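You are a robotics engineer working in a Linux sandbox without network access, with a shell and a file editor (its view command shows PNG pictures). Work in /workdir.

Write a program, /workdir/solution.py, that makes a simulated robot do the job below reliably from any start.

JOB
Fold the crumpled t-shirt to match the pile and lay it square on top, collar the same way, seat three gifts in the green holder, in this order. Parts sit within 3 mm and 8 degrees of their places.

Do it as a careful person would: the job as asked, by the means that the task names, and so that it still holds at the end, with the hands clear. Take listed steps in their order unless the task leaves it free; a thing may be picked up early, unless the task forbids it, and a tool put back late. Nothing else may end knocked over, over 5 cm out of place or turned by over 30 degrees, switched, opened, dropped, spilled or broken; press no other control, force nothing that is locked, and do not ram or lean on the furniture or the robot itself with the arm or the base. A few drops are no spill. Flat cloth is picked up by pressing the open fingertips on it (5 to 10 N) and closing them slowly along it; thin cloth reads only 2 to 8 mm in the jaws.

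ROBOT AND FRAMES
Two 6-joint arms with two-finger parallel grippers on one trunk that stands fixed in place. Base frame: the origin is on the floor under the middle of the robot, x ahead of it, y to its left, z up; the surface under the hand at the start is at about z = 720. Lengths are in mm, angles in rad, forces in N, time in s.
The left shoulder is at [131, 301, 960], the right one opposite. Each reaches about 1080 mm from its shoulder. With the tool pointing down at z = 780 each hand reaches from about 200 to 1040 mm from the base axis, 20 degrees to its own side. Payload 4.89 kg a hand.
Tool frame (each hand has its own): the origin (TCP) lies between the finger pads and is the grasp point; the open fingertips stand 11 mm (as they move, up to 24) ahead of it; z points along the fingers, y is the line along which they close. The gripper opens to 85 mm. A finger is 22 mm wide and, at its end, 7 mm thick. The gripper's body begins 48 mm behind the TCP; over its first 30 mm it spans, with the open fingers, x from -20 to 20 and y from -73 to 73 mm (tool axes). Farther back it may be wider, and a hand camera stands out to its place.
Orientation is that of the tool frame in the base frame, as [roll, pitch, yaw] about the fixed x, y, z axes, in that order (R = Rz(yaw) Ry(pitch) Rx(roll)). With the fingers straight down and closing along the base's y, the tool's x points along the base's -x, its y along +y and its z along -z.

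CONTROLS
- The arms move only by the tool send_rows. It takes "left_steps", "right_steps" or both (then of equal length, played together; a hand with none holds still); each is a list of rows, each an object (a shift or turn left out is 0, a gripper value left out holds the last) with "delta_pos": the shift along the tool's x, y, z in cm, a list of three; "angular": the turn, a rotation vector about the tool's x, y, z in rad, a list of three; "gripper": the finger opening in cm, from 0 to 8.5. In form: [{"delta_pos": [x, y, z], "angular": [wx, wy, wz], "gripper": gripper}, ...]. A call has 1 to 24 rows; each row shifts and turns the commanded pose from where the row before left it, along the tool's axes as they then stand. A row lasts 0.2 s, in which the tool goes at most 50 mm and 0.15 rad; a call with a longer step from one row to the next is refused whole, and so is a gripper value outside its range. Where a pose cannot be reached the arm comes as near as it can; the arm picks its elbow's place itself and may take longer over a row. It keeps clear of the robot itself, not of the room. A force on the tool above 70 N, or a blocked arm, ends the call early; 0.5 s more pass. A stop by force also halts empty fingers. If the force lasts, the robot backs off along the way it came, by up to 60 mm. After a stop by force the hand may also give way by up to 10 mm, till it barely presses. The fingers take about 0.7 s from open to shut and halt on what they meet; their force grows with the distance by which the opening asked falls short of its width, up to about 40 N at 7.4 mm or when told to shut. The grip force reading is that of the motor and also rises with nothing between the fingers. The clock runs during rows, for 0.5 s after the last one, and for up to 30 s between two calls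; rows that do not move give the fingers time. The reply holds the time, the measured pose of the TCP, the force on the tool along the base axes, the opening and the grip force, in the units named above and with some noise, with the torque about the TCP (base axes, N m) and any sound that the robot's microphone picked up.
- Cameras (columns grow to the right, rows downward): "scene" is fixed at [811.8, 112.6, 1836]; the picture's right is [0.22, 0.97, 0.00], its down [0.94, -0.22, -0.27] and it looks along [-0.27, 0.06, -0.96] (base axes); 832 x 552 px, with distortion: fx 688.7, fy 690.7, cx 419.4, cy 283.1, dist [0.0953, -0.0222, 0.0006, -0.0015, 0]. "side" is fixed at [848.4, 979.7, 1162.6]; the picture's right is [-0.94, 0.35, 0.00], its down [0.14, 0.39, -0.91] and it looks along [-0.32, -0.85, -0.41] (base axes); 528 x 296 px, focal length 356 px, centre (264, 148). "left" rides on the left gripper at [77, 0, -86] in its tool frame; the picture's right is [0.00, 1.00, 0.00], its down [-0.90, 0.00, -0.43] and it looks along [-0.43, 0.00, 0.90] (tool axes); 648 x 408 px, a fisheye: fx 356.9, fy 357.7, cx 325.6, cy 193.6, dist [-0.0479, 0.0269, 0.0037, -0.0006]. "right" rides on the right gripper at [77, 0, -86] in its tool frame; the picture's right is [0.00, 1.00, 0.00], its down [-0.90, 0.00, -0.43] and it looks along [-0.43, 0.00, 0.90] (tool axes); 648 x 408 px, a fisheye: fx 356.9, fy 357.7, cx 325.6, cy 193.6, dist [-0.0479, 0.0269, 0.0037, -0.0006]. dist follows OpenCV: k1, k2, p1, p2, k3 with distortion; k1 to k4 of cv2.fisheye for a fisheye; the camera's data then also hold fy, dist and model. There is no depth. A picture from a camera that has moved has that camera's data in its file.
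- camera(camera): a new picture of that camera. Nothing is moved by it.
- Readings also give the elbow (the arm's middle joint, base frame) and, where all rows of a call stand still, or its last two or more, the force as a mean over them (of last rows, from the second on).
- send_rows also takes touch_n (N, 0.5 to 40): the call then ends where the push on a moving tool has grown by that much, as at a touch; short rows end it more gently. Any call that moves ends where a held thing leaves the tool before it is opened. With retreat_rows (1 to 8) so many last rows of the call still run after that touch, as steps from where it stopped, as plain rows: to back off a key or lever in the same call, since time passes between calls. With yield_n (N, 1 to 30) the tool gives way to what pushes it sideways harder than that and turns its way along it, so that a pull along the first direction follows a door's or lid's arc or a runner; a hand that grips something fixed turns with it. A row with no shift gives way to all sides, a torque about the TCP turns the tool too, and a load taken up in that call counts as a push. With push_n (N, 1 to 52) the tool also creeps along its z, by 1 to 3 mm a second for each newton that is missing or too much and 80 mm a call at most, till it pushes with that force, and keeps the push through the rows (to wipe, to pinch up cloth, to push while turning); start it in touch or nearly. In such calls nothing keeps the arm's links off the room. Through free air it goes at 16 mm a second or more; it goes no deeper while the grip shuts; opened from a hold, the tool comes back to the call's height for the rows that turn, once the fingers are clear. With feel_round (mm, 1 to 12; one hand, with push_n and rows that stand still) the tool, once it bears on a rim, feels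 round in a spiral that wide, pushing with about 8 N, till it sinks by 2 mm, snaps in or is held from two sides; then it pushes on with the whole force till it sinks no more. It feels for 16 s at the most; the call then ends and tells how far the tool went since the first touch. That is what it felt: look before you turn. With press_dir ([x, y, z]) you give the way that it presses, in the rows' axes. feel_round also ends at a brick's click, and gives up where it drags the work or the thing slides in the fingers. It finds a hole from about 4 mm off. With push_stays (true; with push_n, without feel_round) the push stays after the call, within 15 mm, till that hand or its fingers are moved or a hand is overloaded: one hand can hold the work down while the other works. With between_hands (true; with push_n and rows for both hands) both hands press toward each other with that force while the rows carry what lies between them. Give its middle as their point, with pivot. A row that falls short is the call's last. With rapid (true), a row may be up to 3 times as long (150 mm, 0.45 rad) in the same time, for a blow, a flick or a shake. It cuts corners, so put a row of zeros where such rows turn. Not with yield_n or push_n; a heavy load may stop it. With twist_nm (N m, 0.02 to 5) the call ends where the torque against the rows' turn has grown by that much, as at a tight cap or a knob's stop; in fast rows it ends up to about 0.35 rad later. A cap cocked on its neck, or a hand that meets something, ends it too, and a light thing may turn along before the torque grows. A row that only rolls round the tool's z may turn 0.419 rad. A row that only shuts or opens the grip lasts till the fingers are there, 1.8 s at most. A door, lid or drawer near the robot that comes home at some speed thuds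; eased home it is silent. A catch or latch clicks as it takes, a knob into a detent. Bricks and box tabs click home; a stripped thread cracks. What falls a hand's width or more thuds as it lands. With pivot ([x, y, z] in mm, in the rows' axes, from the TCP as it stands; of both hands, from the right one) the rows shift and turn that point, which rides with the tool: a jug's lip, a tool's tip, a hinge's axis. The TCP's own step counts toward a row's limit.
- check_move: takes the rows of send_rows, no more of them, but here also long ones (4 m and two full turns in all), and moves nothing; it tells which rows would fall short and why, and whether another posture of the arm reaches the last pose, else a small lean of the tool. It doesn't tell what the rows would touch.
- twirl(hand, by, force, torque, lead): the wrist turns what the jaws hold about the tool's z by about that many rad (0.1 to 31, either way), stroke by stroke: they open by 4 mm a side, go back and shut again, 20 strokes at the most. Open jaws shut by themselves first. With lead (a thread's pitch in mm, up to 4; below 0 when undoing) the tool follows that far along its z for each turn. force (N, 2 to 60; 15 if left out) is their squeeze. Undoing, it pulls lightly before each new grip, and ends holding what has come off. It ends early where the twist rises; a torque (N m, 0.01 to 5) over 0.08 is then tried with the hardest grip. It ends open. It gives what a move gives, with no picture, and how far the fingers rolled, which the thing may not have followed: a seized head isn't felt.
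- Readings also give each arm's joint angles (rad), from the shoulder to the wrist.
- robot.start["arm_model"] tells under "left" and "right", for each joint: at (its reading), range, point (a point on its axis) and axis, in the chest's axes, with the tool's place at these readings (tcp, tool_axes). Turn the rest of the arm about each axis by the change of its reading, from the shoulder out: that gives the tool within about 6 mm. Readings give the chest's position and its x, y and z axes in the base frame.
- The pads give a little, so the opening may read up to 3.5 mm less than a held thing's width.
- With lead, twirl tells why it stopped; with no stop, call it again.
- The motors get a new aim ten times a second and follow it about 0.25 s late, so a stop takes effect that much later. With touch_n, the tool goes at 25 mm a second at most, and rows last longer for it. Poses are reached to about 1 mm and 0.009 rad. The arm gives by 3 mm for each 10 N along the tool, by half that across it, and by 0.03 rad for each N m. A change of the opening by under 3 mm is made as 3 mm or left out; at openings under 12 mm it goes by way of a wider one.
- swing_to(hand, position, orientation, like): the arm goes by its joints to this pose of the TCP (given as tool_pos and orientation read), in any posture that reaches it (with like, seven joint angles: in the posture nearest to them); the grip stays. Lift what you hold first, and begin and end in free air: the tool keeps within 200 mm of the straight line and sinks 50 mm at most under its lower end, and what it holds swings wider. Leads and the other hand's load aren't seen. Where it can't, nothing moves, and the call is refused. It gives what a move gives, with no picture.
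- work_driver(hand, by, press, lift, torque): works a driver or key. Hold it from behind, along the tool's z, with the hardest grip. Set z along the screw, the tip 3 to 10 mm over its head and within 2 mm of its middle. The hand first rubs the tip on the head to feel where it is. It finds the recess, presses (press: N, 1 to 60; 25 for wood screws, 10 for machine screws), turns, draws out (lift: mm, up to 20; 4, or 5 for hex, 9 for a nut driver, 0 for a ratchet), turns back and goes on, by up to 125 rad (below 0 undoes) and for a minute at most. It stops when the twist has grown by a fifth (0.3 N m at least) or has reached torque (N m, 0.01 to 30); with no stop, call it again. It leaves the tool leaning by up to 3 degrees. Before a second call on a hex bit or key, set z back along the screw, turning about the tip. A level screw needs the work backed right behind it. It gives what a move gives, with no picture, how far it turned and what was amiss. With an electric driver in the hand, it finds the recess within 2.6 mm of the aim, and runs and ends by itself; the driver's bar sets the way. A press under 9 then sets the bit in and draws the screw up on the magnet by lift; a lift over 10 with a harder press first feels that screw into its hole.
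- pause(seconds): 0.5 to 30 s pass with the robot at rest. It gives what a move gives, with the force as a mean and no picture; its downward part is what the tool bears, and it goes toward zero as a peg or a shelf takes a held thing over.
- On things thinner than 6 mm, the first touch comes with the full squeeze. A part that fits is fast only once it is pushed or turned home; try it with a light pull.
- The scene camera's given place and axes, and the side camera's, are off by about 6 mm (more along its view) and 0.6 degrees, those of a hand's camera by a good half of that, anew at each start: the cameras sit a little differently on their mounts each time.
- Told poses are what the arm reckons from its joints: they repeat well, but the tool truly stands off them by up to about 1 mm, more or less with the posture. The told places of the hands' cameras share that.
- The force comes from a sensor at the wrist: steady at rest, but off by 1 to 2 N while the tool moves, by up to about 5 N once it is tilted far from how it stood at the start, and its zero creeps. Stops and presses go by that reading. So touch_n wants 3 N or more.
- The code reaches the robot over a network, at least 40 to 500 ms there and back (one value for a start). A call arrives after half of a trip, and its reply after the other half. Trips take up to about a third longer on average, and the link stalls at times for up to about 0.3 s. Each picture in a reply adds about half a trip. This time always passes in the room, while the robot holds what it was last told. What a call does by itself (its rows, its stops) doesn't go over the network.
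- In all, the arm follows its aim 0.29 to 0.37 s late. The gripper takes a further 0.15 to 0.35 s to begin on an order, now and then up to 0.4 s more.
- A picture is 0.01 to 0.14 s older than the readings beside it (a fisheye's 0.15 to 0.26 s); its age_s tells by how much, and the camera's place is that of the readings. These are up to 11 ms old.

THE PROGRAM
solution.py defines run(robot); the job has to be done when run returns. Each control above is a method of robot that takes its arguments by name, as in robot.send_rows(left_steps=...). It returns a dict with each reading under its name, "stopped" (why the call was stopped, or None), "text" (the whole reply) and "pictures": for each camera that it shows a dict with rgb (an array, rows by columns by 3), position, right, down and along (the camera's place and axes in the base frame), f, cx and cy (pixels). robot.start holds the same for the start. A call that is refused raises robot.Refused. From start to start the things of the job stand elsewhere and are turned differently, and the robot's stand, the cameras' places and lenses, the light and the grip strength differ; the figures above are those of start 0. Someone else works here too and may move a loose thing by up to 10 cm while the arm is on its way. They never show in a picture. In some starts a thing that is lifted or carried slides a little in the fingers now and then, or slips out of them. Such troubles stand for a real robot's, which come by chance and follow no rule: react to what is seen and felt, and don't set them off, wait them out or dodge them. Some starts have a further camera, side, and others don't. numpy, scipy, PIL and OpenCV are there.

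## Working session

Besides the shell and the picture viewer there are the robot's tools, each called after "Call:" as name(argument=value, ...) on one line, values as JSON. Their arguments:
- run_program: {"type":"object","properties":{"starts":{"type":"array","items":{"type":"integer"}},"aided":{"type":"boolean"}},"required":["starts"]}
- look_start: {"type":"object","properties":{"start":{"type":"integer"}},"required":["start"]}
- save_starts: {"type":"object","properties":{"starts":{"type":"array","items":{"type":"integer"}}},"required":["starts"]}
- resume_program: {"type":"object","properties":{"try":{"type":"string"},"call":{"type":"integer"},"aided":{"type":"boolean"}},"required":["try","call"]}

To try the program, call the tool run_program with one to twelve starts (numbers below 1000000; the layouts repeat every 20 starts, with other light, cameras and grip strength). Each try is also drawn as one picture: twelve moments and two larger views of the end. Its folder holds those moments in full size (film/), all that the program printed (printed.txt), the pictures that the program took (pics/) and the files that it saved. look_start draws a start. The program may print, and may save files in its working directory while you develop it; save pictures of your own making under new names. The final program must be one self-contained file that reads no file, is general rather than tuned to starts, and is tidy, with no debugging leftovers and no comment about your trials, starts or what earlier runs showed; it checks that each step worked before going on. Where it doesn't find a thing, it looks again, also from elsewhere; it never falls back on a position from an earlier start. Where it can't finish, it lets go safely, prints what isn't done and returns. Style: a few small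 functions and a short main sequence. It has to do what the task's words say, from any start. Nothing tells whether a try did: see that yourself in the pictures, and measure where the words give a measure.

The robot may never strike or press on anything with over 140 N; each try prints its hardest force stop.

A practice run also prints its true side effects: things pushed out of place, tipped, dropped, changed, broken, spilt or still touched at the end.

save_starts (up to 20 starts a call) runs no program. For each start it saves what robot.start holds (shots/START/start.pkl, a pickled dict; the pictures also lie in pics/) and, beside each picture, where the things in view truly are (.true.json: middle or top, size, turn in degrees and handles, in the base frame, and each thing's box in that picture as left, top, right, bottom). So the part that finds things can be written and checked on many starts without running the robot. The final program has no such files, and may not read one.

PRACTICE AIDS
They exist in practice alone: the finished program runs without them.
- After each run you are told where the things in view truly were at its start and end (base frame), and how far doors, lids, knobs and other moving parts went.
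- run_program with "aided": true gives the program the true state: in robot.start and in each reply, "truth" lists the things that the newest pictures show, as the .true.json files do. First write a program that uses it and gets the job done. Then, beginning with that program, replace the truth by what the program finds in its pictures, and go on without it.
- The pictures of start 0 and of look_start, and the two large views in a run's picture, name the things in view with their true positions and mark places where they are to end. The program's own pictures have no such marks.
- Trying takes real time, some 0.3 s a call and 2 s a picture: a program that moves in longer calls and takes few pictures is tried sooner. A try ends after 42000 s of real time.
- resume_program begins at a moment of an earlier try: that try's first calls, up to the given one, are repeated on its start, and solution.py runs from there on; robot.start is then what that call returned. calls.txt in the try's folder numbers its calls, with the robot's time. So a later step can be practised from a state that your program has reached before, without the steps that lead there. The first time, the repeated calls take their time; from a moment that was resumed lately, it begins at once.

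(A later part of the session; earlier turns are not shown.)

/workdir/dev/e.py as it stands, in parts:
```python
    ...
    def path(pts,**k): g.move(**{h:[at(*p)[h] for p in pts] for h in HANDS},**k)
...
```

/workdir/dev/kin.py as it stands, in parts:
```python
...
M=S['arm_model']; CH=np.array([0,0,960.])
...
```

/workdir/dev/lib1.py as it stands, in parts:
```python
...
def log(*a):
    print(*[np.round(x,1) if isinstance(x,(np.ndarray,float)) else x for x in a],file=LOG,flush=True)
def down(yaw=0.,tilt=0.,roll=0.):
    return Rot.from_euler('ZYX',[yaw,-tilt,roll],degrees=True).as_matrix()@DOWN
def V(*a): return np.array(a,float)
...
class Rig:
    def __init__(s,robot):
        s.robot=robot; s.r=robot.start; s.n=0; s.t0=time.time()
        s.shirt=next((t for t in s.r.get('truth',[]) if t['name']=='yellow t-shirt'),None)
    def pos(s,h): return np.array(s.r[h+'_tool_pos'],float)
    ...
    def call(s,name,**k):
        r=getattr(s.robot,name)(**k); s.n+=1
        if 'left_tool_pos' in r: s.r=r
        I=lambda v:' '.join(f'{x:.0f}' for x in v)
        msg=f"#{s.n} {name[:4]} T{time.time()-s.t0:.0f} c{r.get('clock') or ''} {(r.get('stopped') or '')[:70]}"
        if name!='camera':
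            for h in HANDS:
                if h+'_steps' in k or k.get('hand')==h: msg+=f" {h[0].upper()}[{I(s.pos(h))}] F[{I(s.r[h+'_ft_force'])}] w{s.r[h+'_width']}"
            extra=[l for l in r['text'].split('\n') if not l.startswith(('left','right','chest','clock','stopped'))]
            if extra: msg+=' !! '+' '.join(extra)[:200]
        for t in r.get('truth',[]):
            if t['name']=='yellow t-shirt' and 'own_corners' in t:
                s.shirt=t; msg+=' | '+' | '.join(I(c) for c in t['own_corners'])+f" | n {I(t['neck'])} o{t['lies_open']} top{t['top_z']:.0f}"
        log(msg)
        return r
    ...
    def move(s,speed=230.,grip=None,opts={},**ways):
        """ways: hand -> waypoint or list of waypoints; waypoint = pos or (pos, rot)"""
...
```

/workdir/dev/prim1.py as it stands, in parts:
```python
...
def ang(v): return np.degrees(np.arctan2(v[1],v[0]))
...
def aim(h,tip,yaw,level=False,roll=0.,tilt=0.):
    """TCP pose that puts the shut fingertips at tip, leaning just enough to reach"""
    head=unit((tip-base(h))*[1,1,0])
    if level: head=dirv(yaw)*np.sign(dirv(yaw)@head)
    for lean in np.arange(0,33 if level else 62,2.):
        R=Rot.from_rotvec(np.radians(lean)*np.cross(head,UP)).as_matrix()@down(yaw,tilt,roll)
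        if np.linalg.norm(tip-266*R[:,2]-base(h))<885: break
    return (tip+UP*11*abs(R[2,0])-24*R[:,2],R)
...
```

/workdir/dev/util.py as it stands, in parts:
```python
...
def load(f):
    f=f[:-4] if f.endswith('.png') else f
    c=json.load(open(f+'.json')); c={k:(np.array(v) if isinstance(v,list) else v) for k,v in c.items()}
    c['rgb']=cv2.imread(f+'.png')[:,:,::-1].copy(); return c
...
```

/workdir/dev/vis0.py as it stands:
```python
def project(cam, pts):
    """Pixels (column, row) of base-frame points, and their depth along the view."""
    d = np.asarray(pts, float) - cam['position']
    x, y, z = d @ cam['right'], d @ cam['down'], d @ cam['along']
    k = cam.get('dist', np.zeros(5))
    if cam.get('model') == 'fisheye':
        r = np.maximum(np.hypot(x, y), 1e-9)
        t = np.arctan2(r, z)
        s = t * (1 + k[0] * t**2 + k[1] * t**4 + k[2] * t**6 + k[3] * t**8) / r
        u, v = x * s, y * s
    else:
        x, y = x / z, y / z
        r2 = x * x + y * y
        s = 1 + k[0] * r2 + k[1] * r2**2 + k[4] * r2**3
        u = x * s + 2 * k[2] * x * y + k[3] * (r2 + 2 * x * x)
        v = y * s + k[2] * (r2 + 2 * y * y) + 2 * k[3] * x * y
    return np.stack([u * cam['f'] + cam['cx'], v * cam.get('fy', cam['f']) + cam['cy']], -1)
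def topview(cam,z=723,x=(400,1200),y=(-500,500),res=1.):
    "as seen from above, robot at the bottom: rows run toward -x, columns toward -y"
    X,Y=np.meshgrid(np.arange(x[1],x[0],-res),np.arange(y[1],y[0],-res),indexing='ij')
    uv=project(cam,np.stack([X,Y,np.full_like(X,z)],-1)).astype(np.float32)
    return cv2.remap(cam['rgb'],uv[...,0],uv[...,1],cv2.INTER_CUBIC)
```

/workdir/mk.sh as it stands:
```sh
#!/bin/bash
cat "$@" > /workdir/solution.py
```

```bash
cd /workdir; cat dev/e.py; cat dev/fake.py; cat /tmp/t.py; cat dev/kin.py; cat dev/util.py
```

```text
def run(robot):
    g=Rig(robot); v=layout(robot); log('layout',v,time.ctime()); g.pile=None
    LAY,FOLD,TR={1:(0,'A',1),16:(1,'A',2),5:(0,'B',2),10:(1,'B',1),3:(0,'C',1),2:(1,'C',2),0:(0,'A',2),12:(1,'B',2),11:(0,'B',1),4:(1,'A',1),9:(0,'C',2),17:(1,'C',1)}[v]
    log(LAY,FOLD,TR)
    c=np.array(g.shirt['centre']); c[2]=0; x0=c[0]-202; yc=c[1]
    g.move(left=PARK['left'],right=(V(x0+230,yc-330,1050),down(0,-20)),speed=500)
    g.look('right','pile')
    top=max((t for t in g.r['truth'] if t['name'].startswith('folded')),key=lambda t:t['centre'][2])
    pc=P3(top['centre'],0); pu=dirv(top['yaw']+90); pv=np.cross(UP,pu)
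    g.pile=[pc+pu*a*130+pv*b*(125 if b>0 else 200) for a,b in ((1,1),(1,-1),(-1,-1),(-1,1))]
    yc=yc+10
    p=c+[-52,116,0]; yaw=-29; op=26
    g.move(left=[(p+[0,0,800],down(yaw)),p+[0,0,750]],right=[(V(x0+220,yc-330,980),down(105,75))]*2,grip={'left':op,'right':60},speed=400)
    g.grip(['left'],0,push_n=7)
    H=V(x0+130,yc,1440)
    g.move(left=(H,down(-30,40)))
    g.look('right')
    t=g.corner(2); d=unit((t-H)*[1,1,0])
    yaw=np.clip(ang(-d),50,115); R=down(yaw,90)
    g.move(right=(t+[0,0,16]-R[:,2]*90,R),speed=300)
    g.look('right')
    g.move(right=g.corner(2)+[0,0,12]-R[:,2]*8)
    g.grip(['right'],0)
    span=400
    g.move(left=[(V(x0+200,yc+100,1330),down(-50,20)),aim('left',V(x0+340,yc+span/2,1120),-90)],
           right=[(V(x0+200,yc-130,1090),down(90,45)),aim('right',V(x0+340,yc-span/2,1120),90)])
    W=[(x0+370,1080,200),(x0+60,800,200),(x0+25,770,190),(x0+25,745,150)]
    g.move(**{h:[aim(h,V(x,yc+SIDE[h]*w,z),-90*SIDE[h]) for x,z,w in W] for h in HANDS},speed=200)
    release(g,HANDS)
    survey(g,x0,yc,'s1')
    # hem
    c0,c1=g.corner(0),g.corner(1); across=unit(P3(c0-c1,0)); along=np.cross(across,UP)
    spots={h:(P3(q,0)-along*14,-across*SIDE[h],ang(along)) for h,q in (('left',c0),('right',c1))}
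    pinch(g,spots)
    w=134; L=416
    at=lambda x,z:{h:aim(h,V(x,yc+SIDE[h]*w,z),0) for h in HANDS}
    def path(pts,**k): g.move(**{h:[at(*p)[h] for p in pts] for h in HANDS},**k)
    xe=x0-20+L
    if LAY==0:
        path([(x0+250,900),(x0+60,1120),(x0-20,1170)])
        g.look('side','h0'); g.look('scene','h1')
        path([(x0-20,1135),(xe-60,790),(xe,728)],speed=200)
    else:
        path([(x0+250,900),(x0+20,1120),(x0-70,1170)])
        g.look('side','h0'); g.look('scene','h1')
        path([(x0-70,1000),(x0+100,860),(xe-60,770),(xe,728)],speed=200)
    FL=88
    def fold(hs,ends,heights,yaws,inward):
        g.move(**{h:arc(h,tip_of(g,h),ends[h],heights[h],yaws[h]) for h in hs},speed=150)
        release(g,hs,away={h:inward*18 for h in hs})
    def mirror(p,s,z): return P3(p+across*(2*s*FL-2*(p-mid)@across),z)
    mid=V(xe+14,yc,0); across=V(0,1,0); along=V(1,0,0)
    if FOLD=='A':
        for h in HANDS:
            s=SIDE[h]; fold([h],{h:mirror(tip_of(g,h),s,730)},{h:36},{h:0},-across*s)
            g.move(**{h:PARK[h]},speed=500)
    else:
        release(g,HANDS)
    survey(g,x0,yc,'s2')
    if FOLD!='A':
        c0,c1=g.corner(0),g.corner(1); across=unit(P3(c0-c1,0)); along=np.cross(across,UP); mid=P3((c0+c1)/2,0)
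    def sleeve_spot(h,s):
        q=P3(g.corner(3 if s>0 else 2),0); n=-across*s
        return (q+along*6,n,jaw_yaw(h,q,n))
    def hem_spot(h,s):
        q=P3(g.corner(0 if s>0 else 1),0); n=-across*s
        return (q-along*20,n,jaw_yaw(h,q,n))
    for h in HANDS:
        s=SIDE[h]; o='right' if h=='left' else 'left'
        if FOLD=='C':
            sp={h:hem_spot(h,s),o:sleeve_spot(o,s)}; pinch(g,sp)
            fold([h,o],{k:mirror(tip_of(g,k),s,732) for k in sp},{h:36,o:80},{k:sp[k][2] for k in sp},-across*s)
            g.move(**PARK,speed=500)
        else:
            sp={h:sleeve_spot(h,s)}; pinch(g,sp)
            fold([h],{h:mirror(tip_of(g,h),s,734)},{h:80},{h:sp[h][2]},-across*s)
            if FOLD=='B':
                g.look(h,'k'+h)
                sp={h:hem_spot(h,s)}; pinch(g,sp)
                fold([h],{h:mirror(tip_of(g,h),s,730)},{h:36},{h:sp[h][2]},-across*s)
            g.move(**{h:PARK[h]},speed=500)
        out=survey(g,x0,yc,'s3'+h)
    def frame(out):
        (cx,cy),(a,b),th=cv2.minAreaRect(out[:,:2].astype(np.float32)); u=dirv((th+45)%90-45)
        return u,np.cross(UP,u)
    def edges(out,u,vv,lo,hi):
        a=out@u; e=a.max(); sel=(a>e-hi)&(a<e-lo); b=out[sel]@vv; return b.min(),b.max()
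    u,vv=frame(out); b0,b1=edges(out,u,vv,15,45); a=out@u
    b=out@vv; e=np.median(a[(a>a.max()-25)&(b>b0+20)&(b<b1-20)]); log('strip',a.min(),e,b0,b1,ang(u))
    sp={h:(u*(e-15)+vv*q,-vv*SIDE[h],ang(u)) for h,q in (('left',b1),('right',b0))}
    pinch(g,sp,op=36,bite=28,z=5)
    g.move(**{h:arc(h,tip_of(g,h),P3(tip_of(g,h)+u*(a.min()+28+15-tip_of(g,h)@u),742),140,ang(u),n=8) for h in HANDS},speed=180)
    release(g,HANDS,op=40,away={h:-u*25 for h in HANDS})
    out=survey(g,x0,yc,'s4',z=730)
    u,vv=frame(out); b0,b1=edges(out,u,vv,15,45); a=out@u
    b=out@vv; e=np.median(a[(a>a.max()-25)&(b>b0+20)&(b<b1-20)]); log('packet',a.min(),e,b0,b1,ang(u))
    if TR==1:
        sp={h:(u*(e-15)+vv*q,-vv*SIDE[h],ang(u)) for h,q in (('left',b1),('right',b0))}; back=12
        pinch(g,sp,op=42,bite=32,z=10)
    else:
        sp={h:(u*e+vv*(q-SIDE[h]*18),-u,ang(u)-90*SIDE[h]) for h,q in (('left',b1),('right',b0))}; back=22
        pinch(g,sp,op=46,bite=38,z=10)
    half=np.linalg.norm(tip_of(g,'left')-tip_of(g,'right'))/2; m=P3(tip_of(g,'left')+tip_of(g,'right'),0)/2
    def both(pts,**k): g.move(**{h:[aim(h,P3(p+np.cross(UP,d)*half*SIDE[h],z),sp[h][2]-ang(u)+ang(d)) for p,z,d in pts] for h in HANDS},**k)
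    Lp=e-a.min()-back; far=pc+pu*114; near=pc-pu*(114-back)
    both([(m-u*50,820,u),(m-u*150,930,u),(m-u*150,1020,u),(far-pu*10,1020,pu)])
    g.look('side','t0'); g.look('scene','t1'); g.look('right','t2')
    both([(far-pu*10,770+Lp,pu),(near+pu*25,815,pu),(near,785,pu)],speed=120)
    release(g,HANDS,op=50,away={h:-pu*25 for h in HANDS})
    g.move(left=PARK['left'],right=(pc+[0,0,1000],down(0,-20)),grip=85,speed=500)
    g.look('right','z0'); g.look('side','z1'); log(g.r['truth']); log(time.ctime())
"""kinematic stand-in robot: checks rows and reach, replays canned pictures/truth"""
import sys,pickle,copy,numpy as np
sys.path.insert(0,'/workdir/dev')
from kin import ik,M
from scipy.spatial.transform import Rotation as Rot
class Fake:
    class Refused(Exception): pass
    def __init__(s,i,truth=None):
        s.start=pickle.load(open(f'/workdir/shots/{i}/start.pkl','rb')); s.st=copy.deepcopy(s.start); s.truth=truth
        if truth: s.start['truth']=truth
        s.q={h:np.array(s.st[h+'_joint angles']) for h in('left','right')}; s.n=0
    def rep(s):
        s.n+=1; r=dict(s.st); r['text']=''
        if s.truth: r['truth']=s.truth
        return r
    def send_rows(s,rapid=False,**k):
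        for h in('left','right'):
            rows=k.get(h+'_steps')
            if not rows: continue
            assert len(rows)<=24
            p=np.array(s.st[h+'_tool_pos']);R=Rot.from_euler('xyz',s.st[h+'_orientation']).as_matrix(); worst=0
            for r in rows:
                d=np.array(r.get('delta_pos',[0,0,0]))*10;w=np.array(r.get('angular',[0,0,0]))
                assert np.linalg.norm(d)<=50*(3 if rapid else 1) and np.linalg.norm(w)<=.15*(3 if rapid else 1),(d,w)
                p=p+R@d;R=R@Rot.from_rotvec(w).as_matrix()
                s.q[h],e=ik(h,p,R,s.q[h],25); 
                if e>worst: worst=e;wp=p
                if 'gripper' in r: s.st[h+'_width']=max(r['gripper']*10,2)
            if worst>2: print('  call',s.n+1,h,'short by',round(worst),np.round(wp),np.round(s.q[h],2))
            s.st[h+'_tool_pos']=p.tolist();s.st[h+'_orientation']=Rot.from_matrix(R).as_euler('xyz').tolist()
        s.st['clock']+=len(rows or k.get('left_steps'))*.2+.7
        return s.rep()
    def pause(s,**k): return s.rep()
    def camera(s,camera): return s.rep()
import os,sys,json; sys.path.insert(0,'/workdir/dev'); os.chdir('/tmp')
from fake import *
src=open('/workdir/solution.py').read()
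for i in (0,11,4,3):
    G={}; exec(src,G); V=G['V']
    T=json.load(open(f'/workdir/shots/{i}/pics/000_scene.true.json'))['things']
    sh=T[0]; x0=sh['centre'][0]-202; yc=sh['centre'][1]+10
    sh['own_corners'][2]=[x0+200,yc-30,950]
    def survey(g,x0,yc,name,z=0):
        g.move(**G['PARK'],speed=500)
        e={'s1':x0+350,'s4':x0+210}.get(name,x0+410)
        sh['own_corners']=[[e,yc+157,722],[e,yc-157,722],[x0+90,yc-245,722],[x0+90,yc+245,722]]
        return np.array([[a,yc+b,0] for a in np.linspace(x0-20,e,90) for b in np.linspace(-94,94,30)])
    G['survey']=survey; print('start',i); f=Fake(i,T); G['run'](f); print(f.st['clock'])
import numpy as np,pickle
from scipy.spatial.transform import Rotation as Rot
S=pickle.load(open('/workdir/shots/0/start.pkl','rb'))
M=S['arm_model']; CH=np.array([0,0,960.])
def fk(h,q):
    m=M[h]; R=np.eye(3); t=np.zeros(3); pts=[];ax=[]
    for i in range(7):
        a=np.array(m['axis'][i]);p=np.array(m['point'][i])
        pts.append(R@p+t+CH); ax.append(R@a)
        if i==2: continue
        Ri=Rot.from_rotvec(a/np.linalg.norm(a)*(q[i]-m['at'][i])).as_matrix()
        t=R@(p-Ri@p)+t; R=R@Ri
    return R@np.array(m['tcp'])+t+CH, R@np.array(m['tool_axes']).T, np.array(pts),np.array(ax)
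def ik(h,p,Q,q0=None,it=60):
    q=np.array(M[h]['at'] if q0 is None else q0,float); lim=np.array(M[h]['range'])
    for _ in range(it):
        t,R,pts,ax=fk(h,q)
        e=np.r_[np.array(p)-t,300*Rot.from_matrix(Q@R.T).as_rotvec()]
        if np.linalg.norm(e)<.2: break
        J=np.vstack([np.cross(ax,t-pts).T,300*ax.T])
        d=J.T@np.linalg.solve(J@J.T+100*np.eye(6),e)
        d*=min(1,.3/np.abs(d).max()); q=np.clip(q+d,lim[:,0],lim[:,1])
    return q,np.linalg.norm(e)
if __name__=='__main__':
    exec(open('/workdir/dev/lib0.py').read())
    def zmax(h,x,y,Q):
        q=None;best=0
        for z in range(800,1900,20):
            q,e=ik(h,[x,y,z],Q,q)
            if e<2 and q[3]>.25: best=z
            elif best: break
        return best
    for tilt in (0,30,60,90):
        print('tilt',tilt)
        for x in (450,600,750,900,1000,1100,1200):
            print(x,[zmax('left',x,y,down(np.degrees(np.arctan2(y-420,x-60)),tilt)) for y in (-300,-100,100,300,500)])
import json,glob,numpy as np,cv2,pickle,os,sys
exec(open('/workdir/dev/vis0.py').read())
def load(f):
    f=f[:-4] if f.endswith('.png') else f
    c=json.load(open(f+'.json')); c={k:(np.array(v) if isinstance(v,list) else v) for k,v in c.items()}
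    c['rgb']=cv2.imread(f+'.png')[:,:,::-1].copy(); return c
def grid(im,x,y,res,step=50):
    im=np.ascontiguousarray(im)
    for X in range(int(np.ceil(x[0]/step))*step,int(x[1]),step):
        for Y in range(int(np.ceil(y[0]/step))*step,int(y[1]),step):
            cv2.drawMarker(im,(int((y[1]-Y)/res),int((x[1]-X)/res)),(255,0,0),cv2.MARKER_CROSS,5)
        if X%100==0: cv2.putText(im,str(X),(0,int((x[1]-X)/res)+4),0,.4,(255,255,255))
    for Y in range(int(np.ceil(y[0]/100))*100,int(y[1]),100): cv2.putText(im,str(Y),(int((y[1]-Y)/res)-12,im.shape[0]-4),0,.4,(255,255,255))
    return im
def sheet(ims,cols,out='/workdir/view/a.png'):
    H=max(i.shape[0] for i in ims);W=max(i.shape[1] for i in ims)
    ims=[cv2.copyMakeBorder(np.ascontiguousarray(i),0,H-i.shape[0]+2,0,W-i.shape[1]+2,0) for i in ims]
    while len(ims)%cols: ims.append(np.zeros_like(ims[0]))
    cv2.imwrite(out,np.vstack([np.hstack(ims[i:i+cols]) for i in range(0,len(ims),cols)])[:,:,::-1])
def label(im,t):
    im=np.ascontiguousarray(im); cv2.putText(im,t,(4,14),0,.5,(255,0,0),1); return im
def pk(run,name): return pickle.load(open(f'/workdir/runs/{run}/p_{name}.pkl','rb'))
```

```bash
cd /workdir; python - <<'E'
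import re
s=open('dev/e.py').read()
s=s.replace("down(105,75))]*2","down(95,75))]*2")
s=s.replace("H=V(x0+130,yc,1440)","H=V(min(x0+130,600),max(yc,20),1440)")
s=s.replace("right=[(V(x0+220,yc-330,980)","right=[(V(660,max(yc,20)-330,980)")
s=s.replace("np.clip(ang(-d),50,115)","np.clip(ang(-d),50,100)")
s=s.replace("left=[(V(x0+200,yc+100,1330),down(-50,20))","left=[(V(H[0]+60,H[1]+100,1330),down(-50,30))")
s=s.replace("right=[(V(x0+200,yc-130,1090)","right=[(V(H[0]+70,H[1]-130,1090)")
open('dev/e.py','w').write(s)
s=open('dev/prim1.py').read()
s=s.replace("33 if level else 62","33 if level else 92")
open('dev/prim1.py','w').write(s)
E
./mk.sh dev/lib1.py dev/vis0.py dev/prim1.py dev/e.py; sed -i 's/for i in (0,11,4,3)/for i in (0,1,2,3,4,5,9,10,11,12,16,17)/' /tmp/t.py; python /tmp/t.py 2>&1 | grep -v -i -e warn -e "s.st\[" | head -70
```

```text
start 0
  call 7 right short by 24 [771.  -3. 966.] [ 0.06  1.1   0.    0.69  0.23  0.12 -3.05]
  call 9 right short by 23 [768.  11. 965.] [ 0.17  1.11  0.    0.68  0.31  0.01 -3.05]
119.10000000000004
start 1
Traceback (most recent call last):
  File "/tmp/t.py", line 14, in <module>
    G['survey']=survey; print('start',i); f=Fake(i,T); G['run'](f); print(f.st['clock'])
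                                                       ~~~~~~~~^^^
  File "<string>", line 164, in run
ValueError: max() iterable argument is empty
```

```bash
cd /workdir; python - <<'E'
s=open('dev/lib1.py').read()
s=s.replace("        for t in r.get('truth',[]):\n","        for t in r.get('truth',[]):\n            s.truth[t['name']]=t\n")
s=s.replace("s.t0=time.time()\n","s.t0=time.time(); s.truth={t['name']:t for t in s.r.get('truth',[])}\n")
open('dev/lib1.py','w').write(s)
s=open('dev/e.py').read()
s=s.replace("for t in g.r['truth'] if","for t in g.truth.values() if").replace("log(g.r['truth'])","log(g.truth)")
open('dev/e.py','w').write(s)
s=open('/tmp/t.py').read()
s=s.replace("    sh=T[0];","    import glob\n    for f_ in glob.glob(f'/workdir/shots/{i}/pics/*.true.json'): T+=[t for t in json.load(open(f_))['things'] if t['name'] not in [u['name'] for u in T]]\n    if not any(t['name'].startswith('folded') for t in T): print('no pile',i,[t['name'] for t in T]); continue\n    sh=[t for t in T if t['name']=='yellow t-shirt'][0];")
open('/tmp/t.py','w').write(s)
E
./mk.sh dev/lib1.py dev/vis0.py dev/prim1.py dev/e.py; python /tmp/t.py 2>&1 | grep -v -i -e warn -e "s.st\[" | head -90
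```

```text
start 0
  call 7 right short by 24 [771.  -3. 966.] [ 0.06  1.1   0.    0.69  0.23  0.12 -3.05]
  call 9 right short by 23 [768.  11. 965.] [ 0.17  1.11  0.    0.68  0.31  0.01 -3.05]
119.10000000000004
no pile 1 ['yellow t-shirt', 'toothbrush case', 'toothpaste', 'sticker roll', 'gift board', 'gift holder']
start 2
  call 7 right short by 26 [ 721. -154.  966.] [-0.15  0.9   0.    1.09  0.42  0.33 -3.05]
  call 9 right short by 26 [ 718. -140.  965.] [-0.04  0.89  0.    1.13  0.44  0.21 -3.05]
  call 10 right short by 26 [706. -73. 962.] [-0.04  0.89  0.    1.13  0.44  0.21 -3.05]
109.70000000000003
start 3
  call 7 right short by 26 [ 721. -103.  966.] [-0.08  0.91  0.    1.07  0.41  0.25 -3.05]
  call 9 right short by 26 [718. -89. 965.] [ 0.04  0.91  0.    1.08  0.42  0.14 -3.05]
  call 10 right short by 25 [706. -22. 962.] [ 0.04  0.91  0.    1.08  0.42  0.14 -3.05]
109.30000000000003
start 4
  call 7 right short by 26 [ 771. -103.  966.] [-0.07  1.05  0.    0.8   0.28  0.25 -3.05]
  call 9 right short by 26 [768. -89. 965.] [ 0.03  1.04  0.    0.82  0.29  0.14 -3.05]
  call 10 right short by 25 [756. -22. 962.] [ 0.03  1.04  0.    0.82  0.29  0.14 -3.05]
118.90000000000003
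start 5
  call 7 right short by 24 [671.  -3. 966.] [ 0.07  0.83  0.    1.22  0.48  0.11 -3.05]
  call 9 right short by 23 [668.  11. 965.] [ 0.19  0.85  0.    1.19  0.54 -0.02 -3.05]
  call 10 right short by 5 [656.  78. 962.] [ 0.19  0.85  0.    1.19  0.54 -0.02 -3.05]
  call 11 right short by 634 [ 792.  -85. 1144.] [ 0.18  1.57  0.    0.03 -1.15 -1.31 -3.05]
  call 12 right short by 631 [ 799.  -85. 1134.] [ 0.51  0.88  0.    1.28 -0.98 -1.57 -3.05]
  call 13 right short by 345 [480. -34. 769.] [ 0.51  0.88  0.    1.28 -0.98 -1.57 -3.05]
  call 14 right short by 345 [480. -34. 827.] [ 0.51  0.8   0.    1.24 -1.11 -1.57 -3.05]
  call 15 right short by 338 [478. -61. 848.] [-0.62  0.26  0.    1.65 -1.15 -1.52 -3.05]
  call 16 right short by 339 [791. -31. 800.] [ 0.32  1.86  0.    0.03 -1.15 -1.56 -2.82]
  call 17 right short by 334 [791. -31. 770.] [ 0.32  1.89  0.    0.03 -1.15 -1.56 -2.82]
  call 18 right short by 349 [791. -15. 747.] [ 0.34  1.91  0.    0.03 -1.15 -1.56 -2.8 ]
  call 19 right short by 431 [ 435.  -18. 1194.] [ 0.57  0.86  0.    0.03 -1.15 -1.57 -2.58]
  call 22 right short by 477 [ 438.  -18. 1157.] [ 0.31  1.95  0.    0.03 -1.15 -1.55 -2.83]
  call 23 right short by 417 [850. -18. 752.] [ 0.31  1.95  0.    0.03 -1.15 -1.55 -2.83]
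  call 24 right short by 444 [850. -18. 822.] [ 0.31  1.91  0.    0.03 -1.15 -1.55 -2.83]
  call 25 right short by 392 [831. -42. 831.] [-0.62  0.26  0.    1.65 -1.15 -1.52 -3.05]
  call 40 right short by 319 [ 450. -520. 1000.] [-0.62  0.26  0.    1.65 -1.15 -1.52 -3.05]
  call 41 right short by 293 [ 455. -499.  991.] [ 0.32  0.89  0.    1.25 -1.   -1.57 -2.83]
  call 44 right short by 217 [551. 107. 817.] [ 0.69  1.67  0.    0.03 -1.15 -1.57 -2.46]
  call 45 right short by 179 [551. 159. 758.] [ 0.69  1.67  0.    0.03 -1.15 -1.57 -2.46]
  call 46 right short by 235 [551. 177. 828.] [ 0.7   1.66  0.    0.03 -1.15 -1.56 -2.44]
  call 48 right short by 435 [845. -31. 798.] [ 0.3   1.95  0.    0.03 -1.15 -1.56 -2.84]
  call 49 right short by 427 [845. -31. 770.] [ 0.3   1.95  0.    0.03 -1.15 -1.56 -2.84]
  call 50 right short by 411 [845. -15. 747.] [ 0.31  1.95  0.    0.03 -1.15 -1.56 -2.83]
  call 51 right short by 448 [842.  58. 776.] [ 0.4   1.95  0.    0.03 -1.15 -1.53 -2.74]
  call 52 right short by 442 [841.  69. 755.] [ 0.4   1.95  0.    0.03 -1.15 -1.53 -2.74]
  call 53 right short by 477 [841.  87. 825.] [ 0.42  1.92  0.    0.03 -1.15 -1.54 -2.72]
  call 54 right short by 426 [825.  62. 833.] [-0.62  0.26  0.    1.65 -1.15 -1.52 -3.05]
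  call 55 right short by 319 [ 450. -520. 1000.] [-0.62  0.26  0.    1.65 -1.15 -1.52 -3.05]
  call 56 right short by 441 [835.  32. 803.] [ 0.38  1.95  0.    0.03 -1.15 -1.6  -2.76]
  call 57 right short by 441 [836.  32. 773.] [ 0.37  1.95  0.    0.03 -1.15 -1.58 -2.77]
  call 58 right short by 428 [836.  50. 750.] [ 0.39  1.95  0.    0.03 -1.15 -1.58 -2.75]
  call 59 right short by 452 [828.  49. 784.] [ 0.63  1.02  0.    1.01 -1.11 -1.57 -2.51]
  call 61 right short by 16 [453.  50. 836.] [ 0.65  0.9   0.    1.05 -1.15 -1.57 -2.49]
  call 62 right short by 319 [ 450. -520. 1000.] [-0.62  0.26  0.    1.65 -1.15 -1.52 -3.05]
  call 63 right short by 420 [630.  14. 835.] [ 0.41  1.63  0.    0.03 -1.15 -1.33 -3.05]
  call 64 right short by 411 [638.  40. 777.] [ 0.41  1.65  0.    0.03 -1.15 -1.35 -3.05]
  call 65 right short by 405 [615.  40. 754.] [ 0.41  1.56  0.    0.03 -1.15 -1.29 -3.05]
  call 66 right short by 687 [ 900. -298. 1044.] [-0.08  1.69  0.    0.03 -1.15 -1.38 -3.05]
  call 70 right short by 687 [ 901. -298.  998.] [-0.24  1.51  0.    0.03 -1.15 -0.96 -3.05]
  call 71 right short by 600 [ 707. -298.  809.] [-0.24  1.51  0.    0.03 -1.15 -0.96 -3.05]
  call 72 right short by 593 [ 692. -298.  811.] [-0.14  1.04  0.    0.7  -1.15 -1.27 -3.05]
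  call 73 right short by 545 [ 697. -288.  894.] [ 0.07  1.74  0.    0.03 -1.15 -1.53 -3.05]
127.50000000000001
start 9
  call 7 right short by 26 [ 721. -154.  966.] [-0.15  0.9   0.    1.09  0.42  0.33 -3.05]
  call 9 right short by 26 [ 718. -140.  965.] [-0.04  0.89  0.    1.13  0.44  0.21 -3.05]
  call 10 right short by 26 [706. -73. 962.] [-0.04  0.89  0.    1.13  0.44  0.21 -3.05]
109.30000000000003
no pile 10 ['yellow t-shirt', 'toothbrush case', 'toothpaste', 'sticker roll', 'gift board', 'gift holder']
start 11
  call 7 right short by 26 [ 771. -204.  966.] [-0.21  1.03  0.    0.83  0.29  0.38 -3.05]
  call 9 right short by 26 [ 768. -190.  965.] [-0.1   1.    0.    0.9   0.33  0.28 -3.05]
  call 10 right short by 26 [ 756. -123.  962.] [-0.1   1.    0.    0.9   0.33  0.28 -3.05]
  call 66 left short by 326 [ 866. -356. 1028.] [0.62 1.72 0.   0.03 3.05 1.42 0.75]
  call 70 left short by 338 [ 861. -365.  973.] [0.75 1.28 0.   0.57 2.38 1.49 0.76]
128.5
start 12
  call 7 right short by 24 [771.  -3. 966.] [ 0.06  1.1   0.    0.69  0.23  0.12 -3.05]
  call 9 right short by 23 [768.  11. 965.] [ 0.17  1.11  0.    0.68  0.31  0.01 -3.05]
128.9
start 16
  call 7 right short by 26 [ 671. -204.  966.] [-0.24  0.78  0.    1.31  0.52  0.41 -3.05]
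  call 9 right short by 26 [ 668. -190.  965.] [-0.12  0.76  0.    1.36  0.55  0.29 -3.05]
  call 10 right short by 26 [ 656. -123.  962.] [-0.12  0.76  0.    1.36  0.55  0.29 -3.05]
117.90000000000005
no pile 17 ['yellow t-shirt', 'toothbrush case', 'toothpaste', 'sticker roll', 'gift board', 'gift holder']
```

```bash
cd /workdir; head -14 runs/005_start1/log.txt | cut -c1-220; echo; head -14 runs/005_start5/log.txt | cut -c1-220; ls runs/005_start5 | head -40; python - <<'E'
import sys; sys.path.insert(0,'dev')
from kin import *
print(np.round(M['right']['range'],2), np.round(M['left']['range'],2))
E
```

```text
layout 1 Fri Jan  1 03:38:59 2027
#1 send T7 c2.9  L[605 21 750] F[0 0 0] w25.6 R[456 -514 1020] F[1 -1 1] w85.1 | 606 -117 723 | 661 -88 722 | 690 -156 721 | 613 21 721 | n 702 -59 722 o0.22 top785
#2 send T45 c5.0  L[606 22 746] F[0 -1 6] w1.6 | 606 -117 723 | 661 -88 722 | 690 -156 721 | 614 18 720 | n 703 -59 722 o0.22 top785
#3 send T127 c9.3  L[586 -96 1438] F[-0 0 -2] w1.6 | 634 -117 1055 | 579 -74 903 | 672 -124 939 | 606 -105 1419 | n 616 -42 1167 o0.15 top1425
#4 came T130 c  | 632 -115 1054 | 575 -68 904 | 674 -119 939 | 606 -105 1419 | n 615 -40 1167 o0.15 top1425
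#5 came T133 c  | 627 -117 1055 | 567 -64 904 | 683 -115 940 | 606 -105 1419 | n 612 -41 1167 o0.15 top1425
#6 send T157 c11.4  R[675 -423 981] F[-0 -1 1] w85.1 | 631 -129 1056 | 572 -90 903 | 686 -125 940 | 606 -105 1419 | n 608 -49 1165 o0.15 top1425
#7 came T159 c  | 632 -129 1056 | 572 -89 903 | 686 -125 941 | 606 -105 1419 | n 609 -48 1165 o0.15 top1425
#8 came T161 c  | 632 -128 1055 | 572 -86 903 | 685 -124 940 | 605 -106 1419 | n 609 -48 1166 o0.15 top1425
tip dir [ 1.  -0.3 -0. ]
#9 send T178 c13.6  R[722 -214 958] F[0 -1 1] w60.5 | 631 -126 1055 | 569 -85 903 | 687 -119 941 | 606 -105 1419 | n 608 -46 1166 o0.15 top1425
#10 came T180 c  | 630 -125 1055 | 569 -85 903 | 687 -119 940 | 605 -105 1419 | n 607 -46 1166 o0.15 top1425
#11 send T197 c15.4  R[691 -127 956] F[-0 -1 1] w60.5 | 628 -118 1054 | 564 -89 903 | 684 -94 940 | 605 -105 1419 | n 599 -44 1167 o0.14 top1425
#12 came T199 c  | 627 -119 1054 | 565 -90 903 | 685 -95 940 | 605 -105 1419 | n 598 -45 1167 o0.14 top1425

layout 5 Fri Jan  1 03:39:02 2027
#1 send T9 c3.0  L[605 221 750] F[-0 0 0] w25.9 R[455 -314 1020] F[1 1 -3] w85.3 | 606 83 723 | 661 112 722 | 690 44 721 | 613 221 721 | n 702 141 722 o0.22 top785
#2 send T53 c5.2  L[605 222 747] F[-2 0 6] w1.4 | 606 83 723 | 661 112 722 | 690 44 721 | 614 218 720 | n 703 141 722 o0.22 top785
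#3 send T122 c9.5  L[583 106 1438] F[0 -1 -1] w1.4 | 611 58 1074 | 597 147 922 | 662 49 962 | 605 95 1422 | n 649 140 1193 o0.14 top1436
#4 came T124 c  | 611 59 1074 | 597 149 923 | 661 49 962 | 605 94 1423 | n 649 140 1193 o0.14 top1436
#5 came T127 c  | 610 59 1074 | 596 151 922 | 661 47 962 | 605 94 1423 | n 649 139 1193 o0.14 top1436
#6 send T161 c12.6  R[675 -226 980] F[2 0 -2] w85.3 | 612 52 1075 | 599 132 921 | 662 42 963 | 605 94 1423 | n 647 137 1192 o0.14 top1436
#7 came T163 c  | 612 52 1075 | 599 132 921 | 662 42 963 | 605 94 1423 | n 647 137 1192 o0.14 top1436
#8 came T165 c  | 612 52 1075 | 599 132 921 | 662 42 963 | 605 94 1423 | n 647 137 1192 o0.14 top1436
tip dir [ 0.8 -0.6 -0. ]
#9 send T187 c14.8  R[701 -39 979] F[3 1 -3] w60.5 | 613 53 1075 | 598 132 921 | 664 44 963 | 605 95 1423 | n 646 139 1193 o0.14 top1436
#10 came T189 c  | 613 53 1075 | 598 132 921 | 663 44 963 | 605 95 1423 | n 646 139 1193 o0.14 top1436
#11 send T204 c16.6  R[666 36 981] F[4 2 -4] w60.5 | 609 56 1074 | 598 131 921 | 659 53 961 | 605 95 1423 | n 645 140 1193 o0.13 top1436
#12 came T206 c  | 609 55 1074 | 598 132 921 | 659 53 961 | 605 95 1423 | n 646 140 1193 o0.13 top1436
calls.txt
film
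film.png
log.txt
p_a0.pkl
p_a1.pkl
p_b0.pkl
p_b1.pkl
p_c0.pkl
p_d0.pkl
p_d1.pkl
p_e0.pkl
p_e1.pkl
p_e2.pkl
p_f0.pkl
p_f1.pkl
p_f2.pkl
p_g0.pkl
p_g1.pkl
p_g2.pkl
pics
printed.txt
solution.py
[[-2.97  2.97]
 [-1.66  1.95]
 [ 0.    0.  ]
 [ 0.03  2.86]
 [-1.15  4.76]
 [-2.97  2.97]
 [-3.05  3.05]] [[-2.97  2.97]
 [-1.66  1.95]
 [ 0.    0.  ]
 [ 0.03  2.86]
 [-1.15  4.76]
 [-2.97  2.97]
 [-3.05  3.05]]
```

```bash
cd /workdir; sed -n '/^def run/,$p' runs/005_start1/solution.py; sed -n 15,30p runs/005_start5/log.txt | cut -c1-250
```

```text
def run(robot):
    g=Rig(robot); v=layout(robot); log('layout',v,time.ctime())
    span={1:455,3:430,5:400,10:370,15:445,17:415}[v]
    c=np.array(g.shirt['centre']); c[2]=0; x0=c[0]-202; yc=c[1]
    p=c+[-52,116,0]; yaw=-29; op=26
    g.move(left=[(p+[0,0,800],down(yaw)),p+[0,0,750]],right=[(V(x0,yc-420,1020),down(70,75))]*2,grip={'left':op,'right':85},speed=400)
    g.grip(['left'],0,push_n=7)
    H=V(x0+130,yc,1440)
    g.move(left=(H,down(-30,40)))
    g.look('right','a0');g.look('right','a1')
    g.move(right=(V(x0+220,yc-330,980),down(105,75)),speed=400)
    g.look('right','b0');g.look('right','b1')
    t=g.corner(2); d=unit((t-H)*[1,1,0]); log('tip dir',d)
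    yaw=np.clip(np.degrees(np.arctan2(-d[1],-d[0])),50,115); R=down(yaw,90)
    g.move(right=(t+[0,0,16]-R[:,2]*90,R),grip=60,speed=300)
    g.look('right','c0')
    t=g.corner(2)
    g.move(right=t+[0,0,16]-R[:,2]*8)
    g.look('right','d0')
    g.grip(['right'],0)
    g.look('right','d1')
    xs=x0+300
    g.move(left=[(V(x0+200,yc+120,1330),down(-50,20)),(V(xs,yc+span/2,1160),down(-90,0,20))],
           right=[(V(x0+200,yc-150,1090),down(90,45)),(V(xs,yc-span/2,1160),down(90,0,-20))])
    g.call('pause',seconds=.5)
    g.look('right','e0');g.look('side','e1');g.look('scene','e2')
    W=[(x0+430,1110),(x0+400,1040),(x0+100,790),(x0+85,765)]
    g.move(left=[(V(x,yc+span/2,z),down(-90,0,r)) for (x,z),r in zip(W,(30,30,0,0))],right=[(V(x,yc-span/2,z),down(90,0,-r)) for (x,z),r in zip(W,(30,30,0,0))],speed=200)
    g.look('scene','f0');g.look('right','f1');g.look('left','f2')
    g.grip(HANDS,40)
    g.move(left=(V(x0+200,yc+150,1150),down(-90,-5)),right=(V(x0+100,yc-350,1000),down(45,0)),grip=85,speed=400)
    g.look('left','g0');g.look('scene','g1');g.look('right','g2')
#13 send T241 c20.0  R[666 36 981] F[4 2 -4] w3.2 | 618 66 1073 | 594 133 921 | 660 52 962 | 605 94 1423 | n 644 143 1193 o0.12 top1436
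#14 came T243 c  | 618 66 1073 | 594 133 921 | 660 52 962 | 605 94 1423 | n 644 143 1193 o0.12 top1436
#15 send T314 c25.1  L[755 307 1160] F[0 -0 0] w1.4 R[755 -97 1157] F[-1 0 -0] w3.2 | 766 213 785 | 770 -84 815 | 762 -116 1140 | 765 292 1133 | n 826 85 1018 o0.23 top1156
#16 paus T329 c26.1  | 766 213 785 | 770 -84 815 | 762 -116 1140 | 765 292 1133 | n 826 85 1018 o0.23 top1156
#17 came T331 c  | 766 213 785 | 769 -84 815 | 762 -116 1140 | 765 292 1133 | n 826 85 1018 o0.23 top1156
#18 came T333 c  | 766 213 785 | 768 -84 815 | 762 -116 1140 | 765 292 1133 | n 826 85 1018 o0.23 top1156
#19 came T335 c  | 766 213 785 | 768 -84 815 | 762 -116 1140 | 765 292 1133 | n 826 85 1018 o0.23 top1156
#20 send T428 c30.7  L[541 306 765] F[0 -0 0] w1.4 R[542 -93 764] F[1 1 1] w3.2 | 849 210 722 | 852 -92 728 | 543 -113 747 | 541 290 736 | n 665 94 726 o0.72 top764
#21 came T431 c  | 849 210 722 | 853 -92 728 | 543 -113 747 | 541 290 736 | n 665 94 726 o0.72 top764
#22 came T434 c  | 849 210 722 | 852 -92 728 | 543 -113 746 | 541 290 736 | n 665 94 726 o0.72 top764
#23 came T437 c  | 849 210 722 | 852 -92 728 | 543 -113 746 | 541 290 736 | n 665 94 726 o0.72 top764
#24 send T460 c32.7  L[541 306 765] F[0 0 0] w40.7 R[542 -93 764] F[0 1 1] w40.0 | 849 210 722 | 852 -93 727 | 543 -122 739 | 562 293 739 | n 665 94 726 o0.72 top757
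#25 send T475 c35.1  L[654 255 1150] F[-0 -0 -0] w85.3 R[554 -243 1000] F[1 0 -1] w85.3 | 849 210 722 | 852 -93 727 | 543 -122 739 | 576 318 735 | n 665 94 726 o0.73 top755
#26 came T476 c  | 849 210 722 | 852 -93 727 | 543 -122 739 | 576 318 735 | n 665 94 726 o0.73 top755
#27 came T477 c  | 849 210 722 | 852 -93 727 | 543 -122 739 | 576 318 735 | n 665 94 726 o0.73 top755
#28 came T478 c  | 849 210 722 | 852 -93 727 | 543 -122 739 | 576 318 735 | n 665 94 726 o0.73 top755
```

```bash
cd /workdir; python - <<'E'
s=open('dev/e.py').read()
s=s.replace("down(95,75))]*2","down(70,75))]*2")
s=s.replace("    g.move(left=(H,down(-30,40)))\n","    g.move(left=(H,down(-40,40)),right=(V(H[0]+90,H[1]-330,980),down(105,75)))\n")
s=s.replace("np.clip(ang(-d),50,100)","np.clip(ang(-d),50,110)")
s=s.replace("V(660,max(yc,20)-330,980)","V(x0,yc-420,1020)")
open('dev/e.py','w').write(s)
E
./mk.sh dev/lib1.py dev/vis0.py dev/prim1.py dev/e.py; python /tmp/t.py 2>&1 | grep -v -i -e warn -e "s.st\[" | grep -v "call [0-9] " | head -20
```

```text
start 0
  call 10 right short by 40 [758.  78. 962.] [ 0.17  1.46  0.    0.03 -0.11  0.18 -3.05]
119.10000000000004
no pile 1 ['yellow t-shirt', 'toothbrush case', 'toothpaste', 'sticker roll', 'gift board', 'gift holder']
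start 2
  call 10 right short by 26 [708. -73. 962.] [-0.02  1.    0.    0.9   0.33  0.37 -3.05]
109.70000000000003
start 3
  call 10 right short by 26 [708. -22. 962.] [ 0.05  1.03  0.    0.85  0.3   0.3  -3.05]
109.10000000000002
start 4
  call 10 right short by 26 [758. -22. 962.] [ 0.05  1.21  0.    0.47  0.12  0.3  -3.05]
118.90000000000003
start 5
  call 10 right short by 25 [658.  78. 962.] [ 0.2   0.98  0.    0.95  0.36  0.15 -3.05]
127.3
start 9
  call 10 right short by 26 [708. -73. 962.] [-0.02  1.    0.    0.9   0.33  0.37 -3.05]
109.30000000000004
no pile 10 ['yellow t-shirt', 'toothbrush case', 'toothpaste', 'sticker roll', 'gift board', 'gift holder']
```

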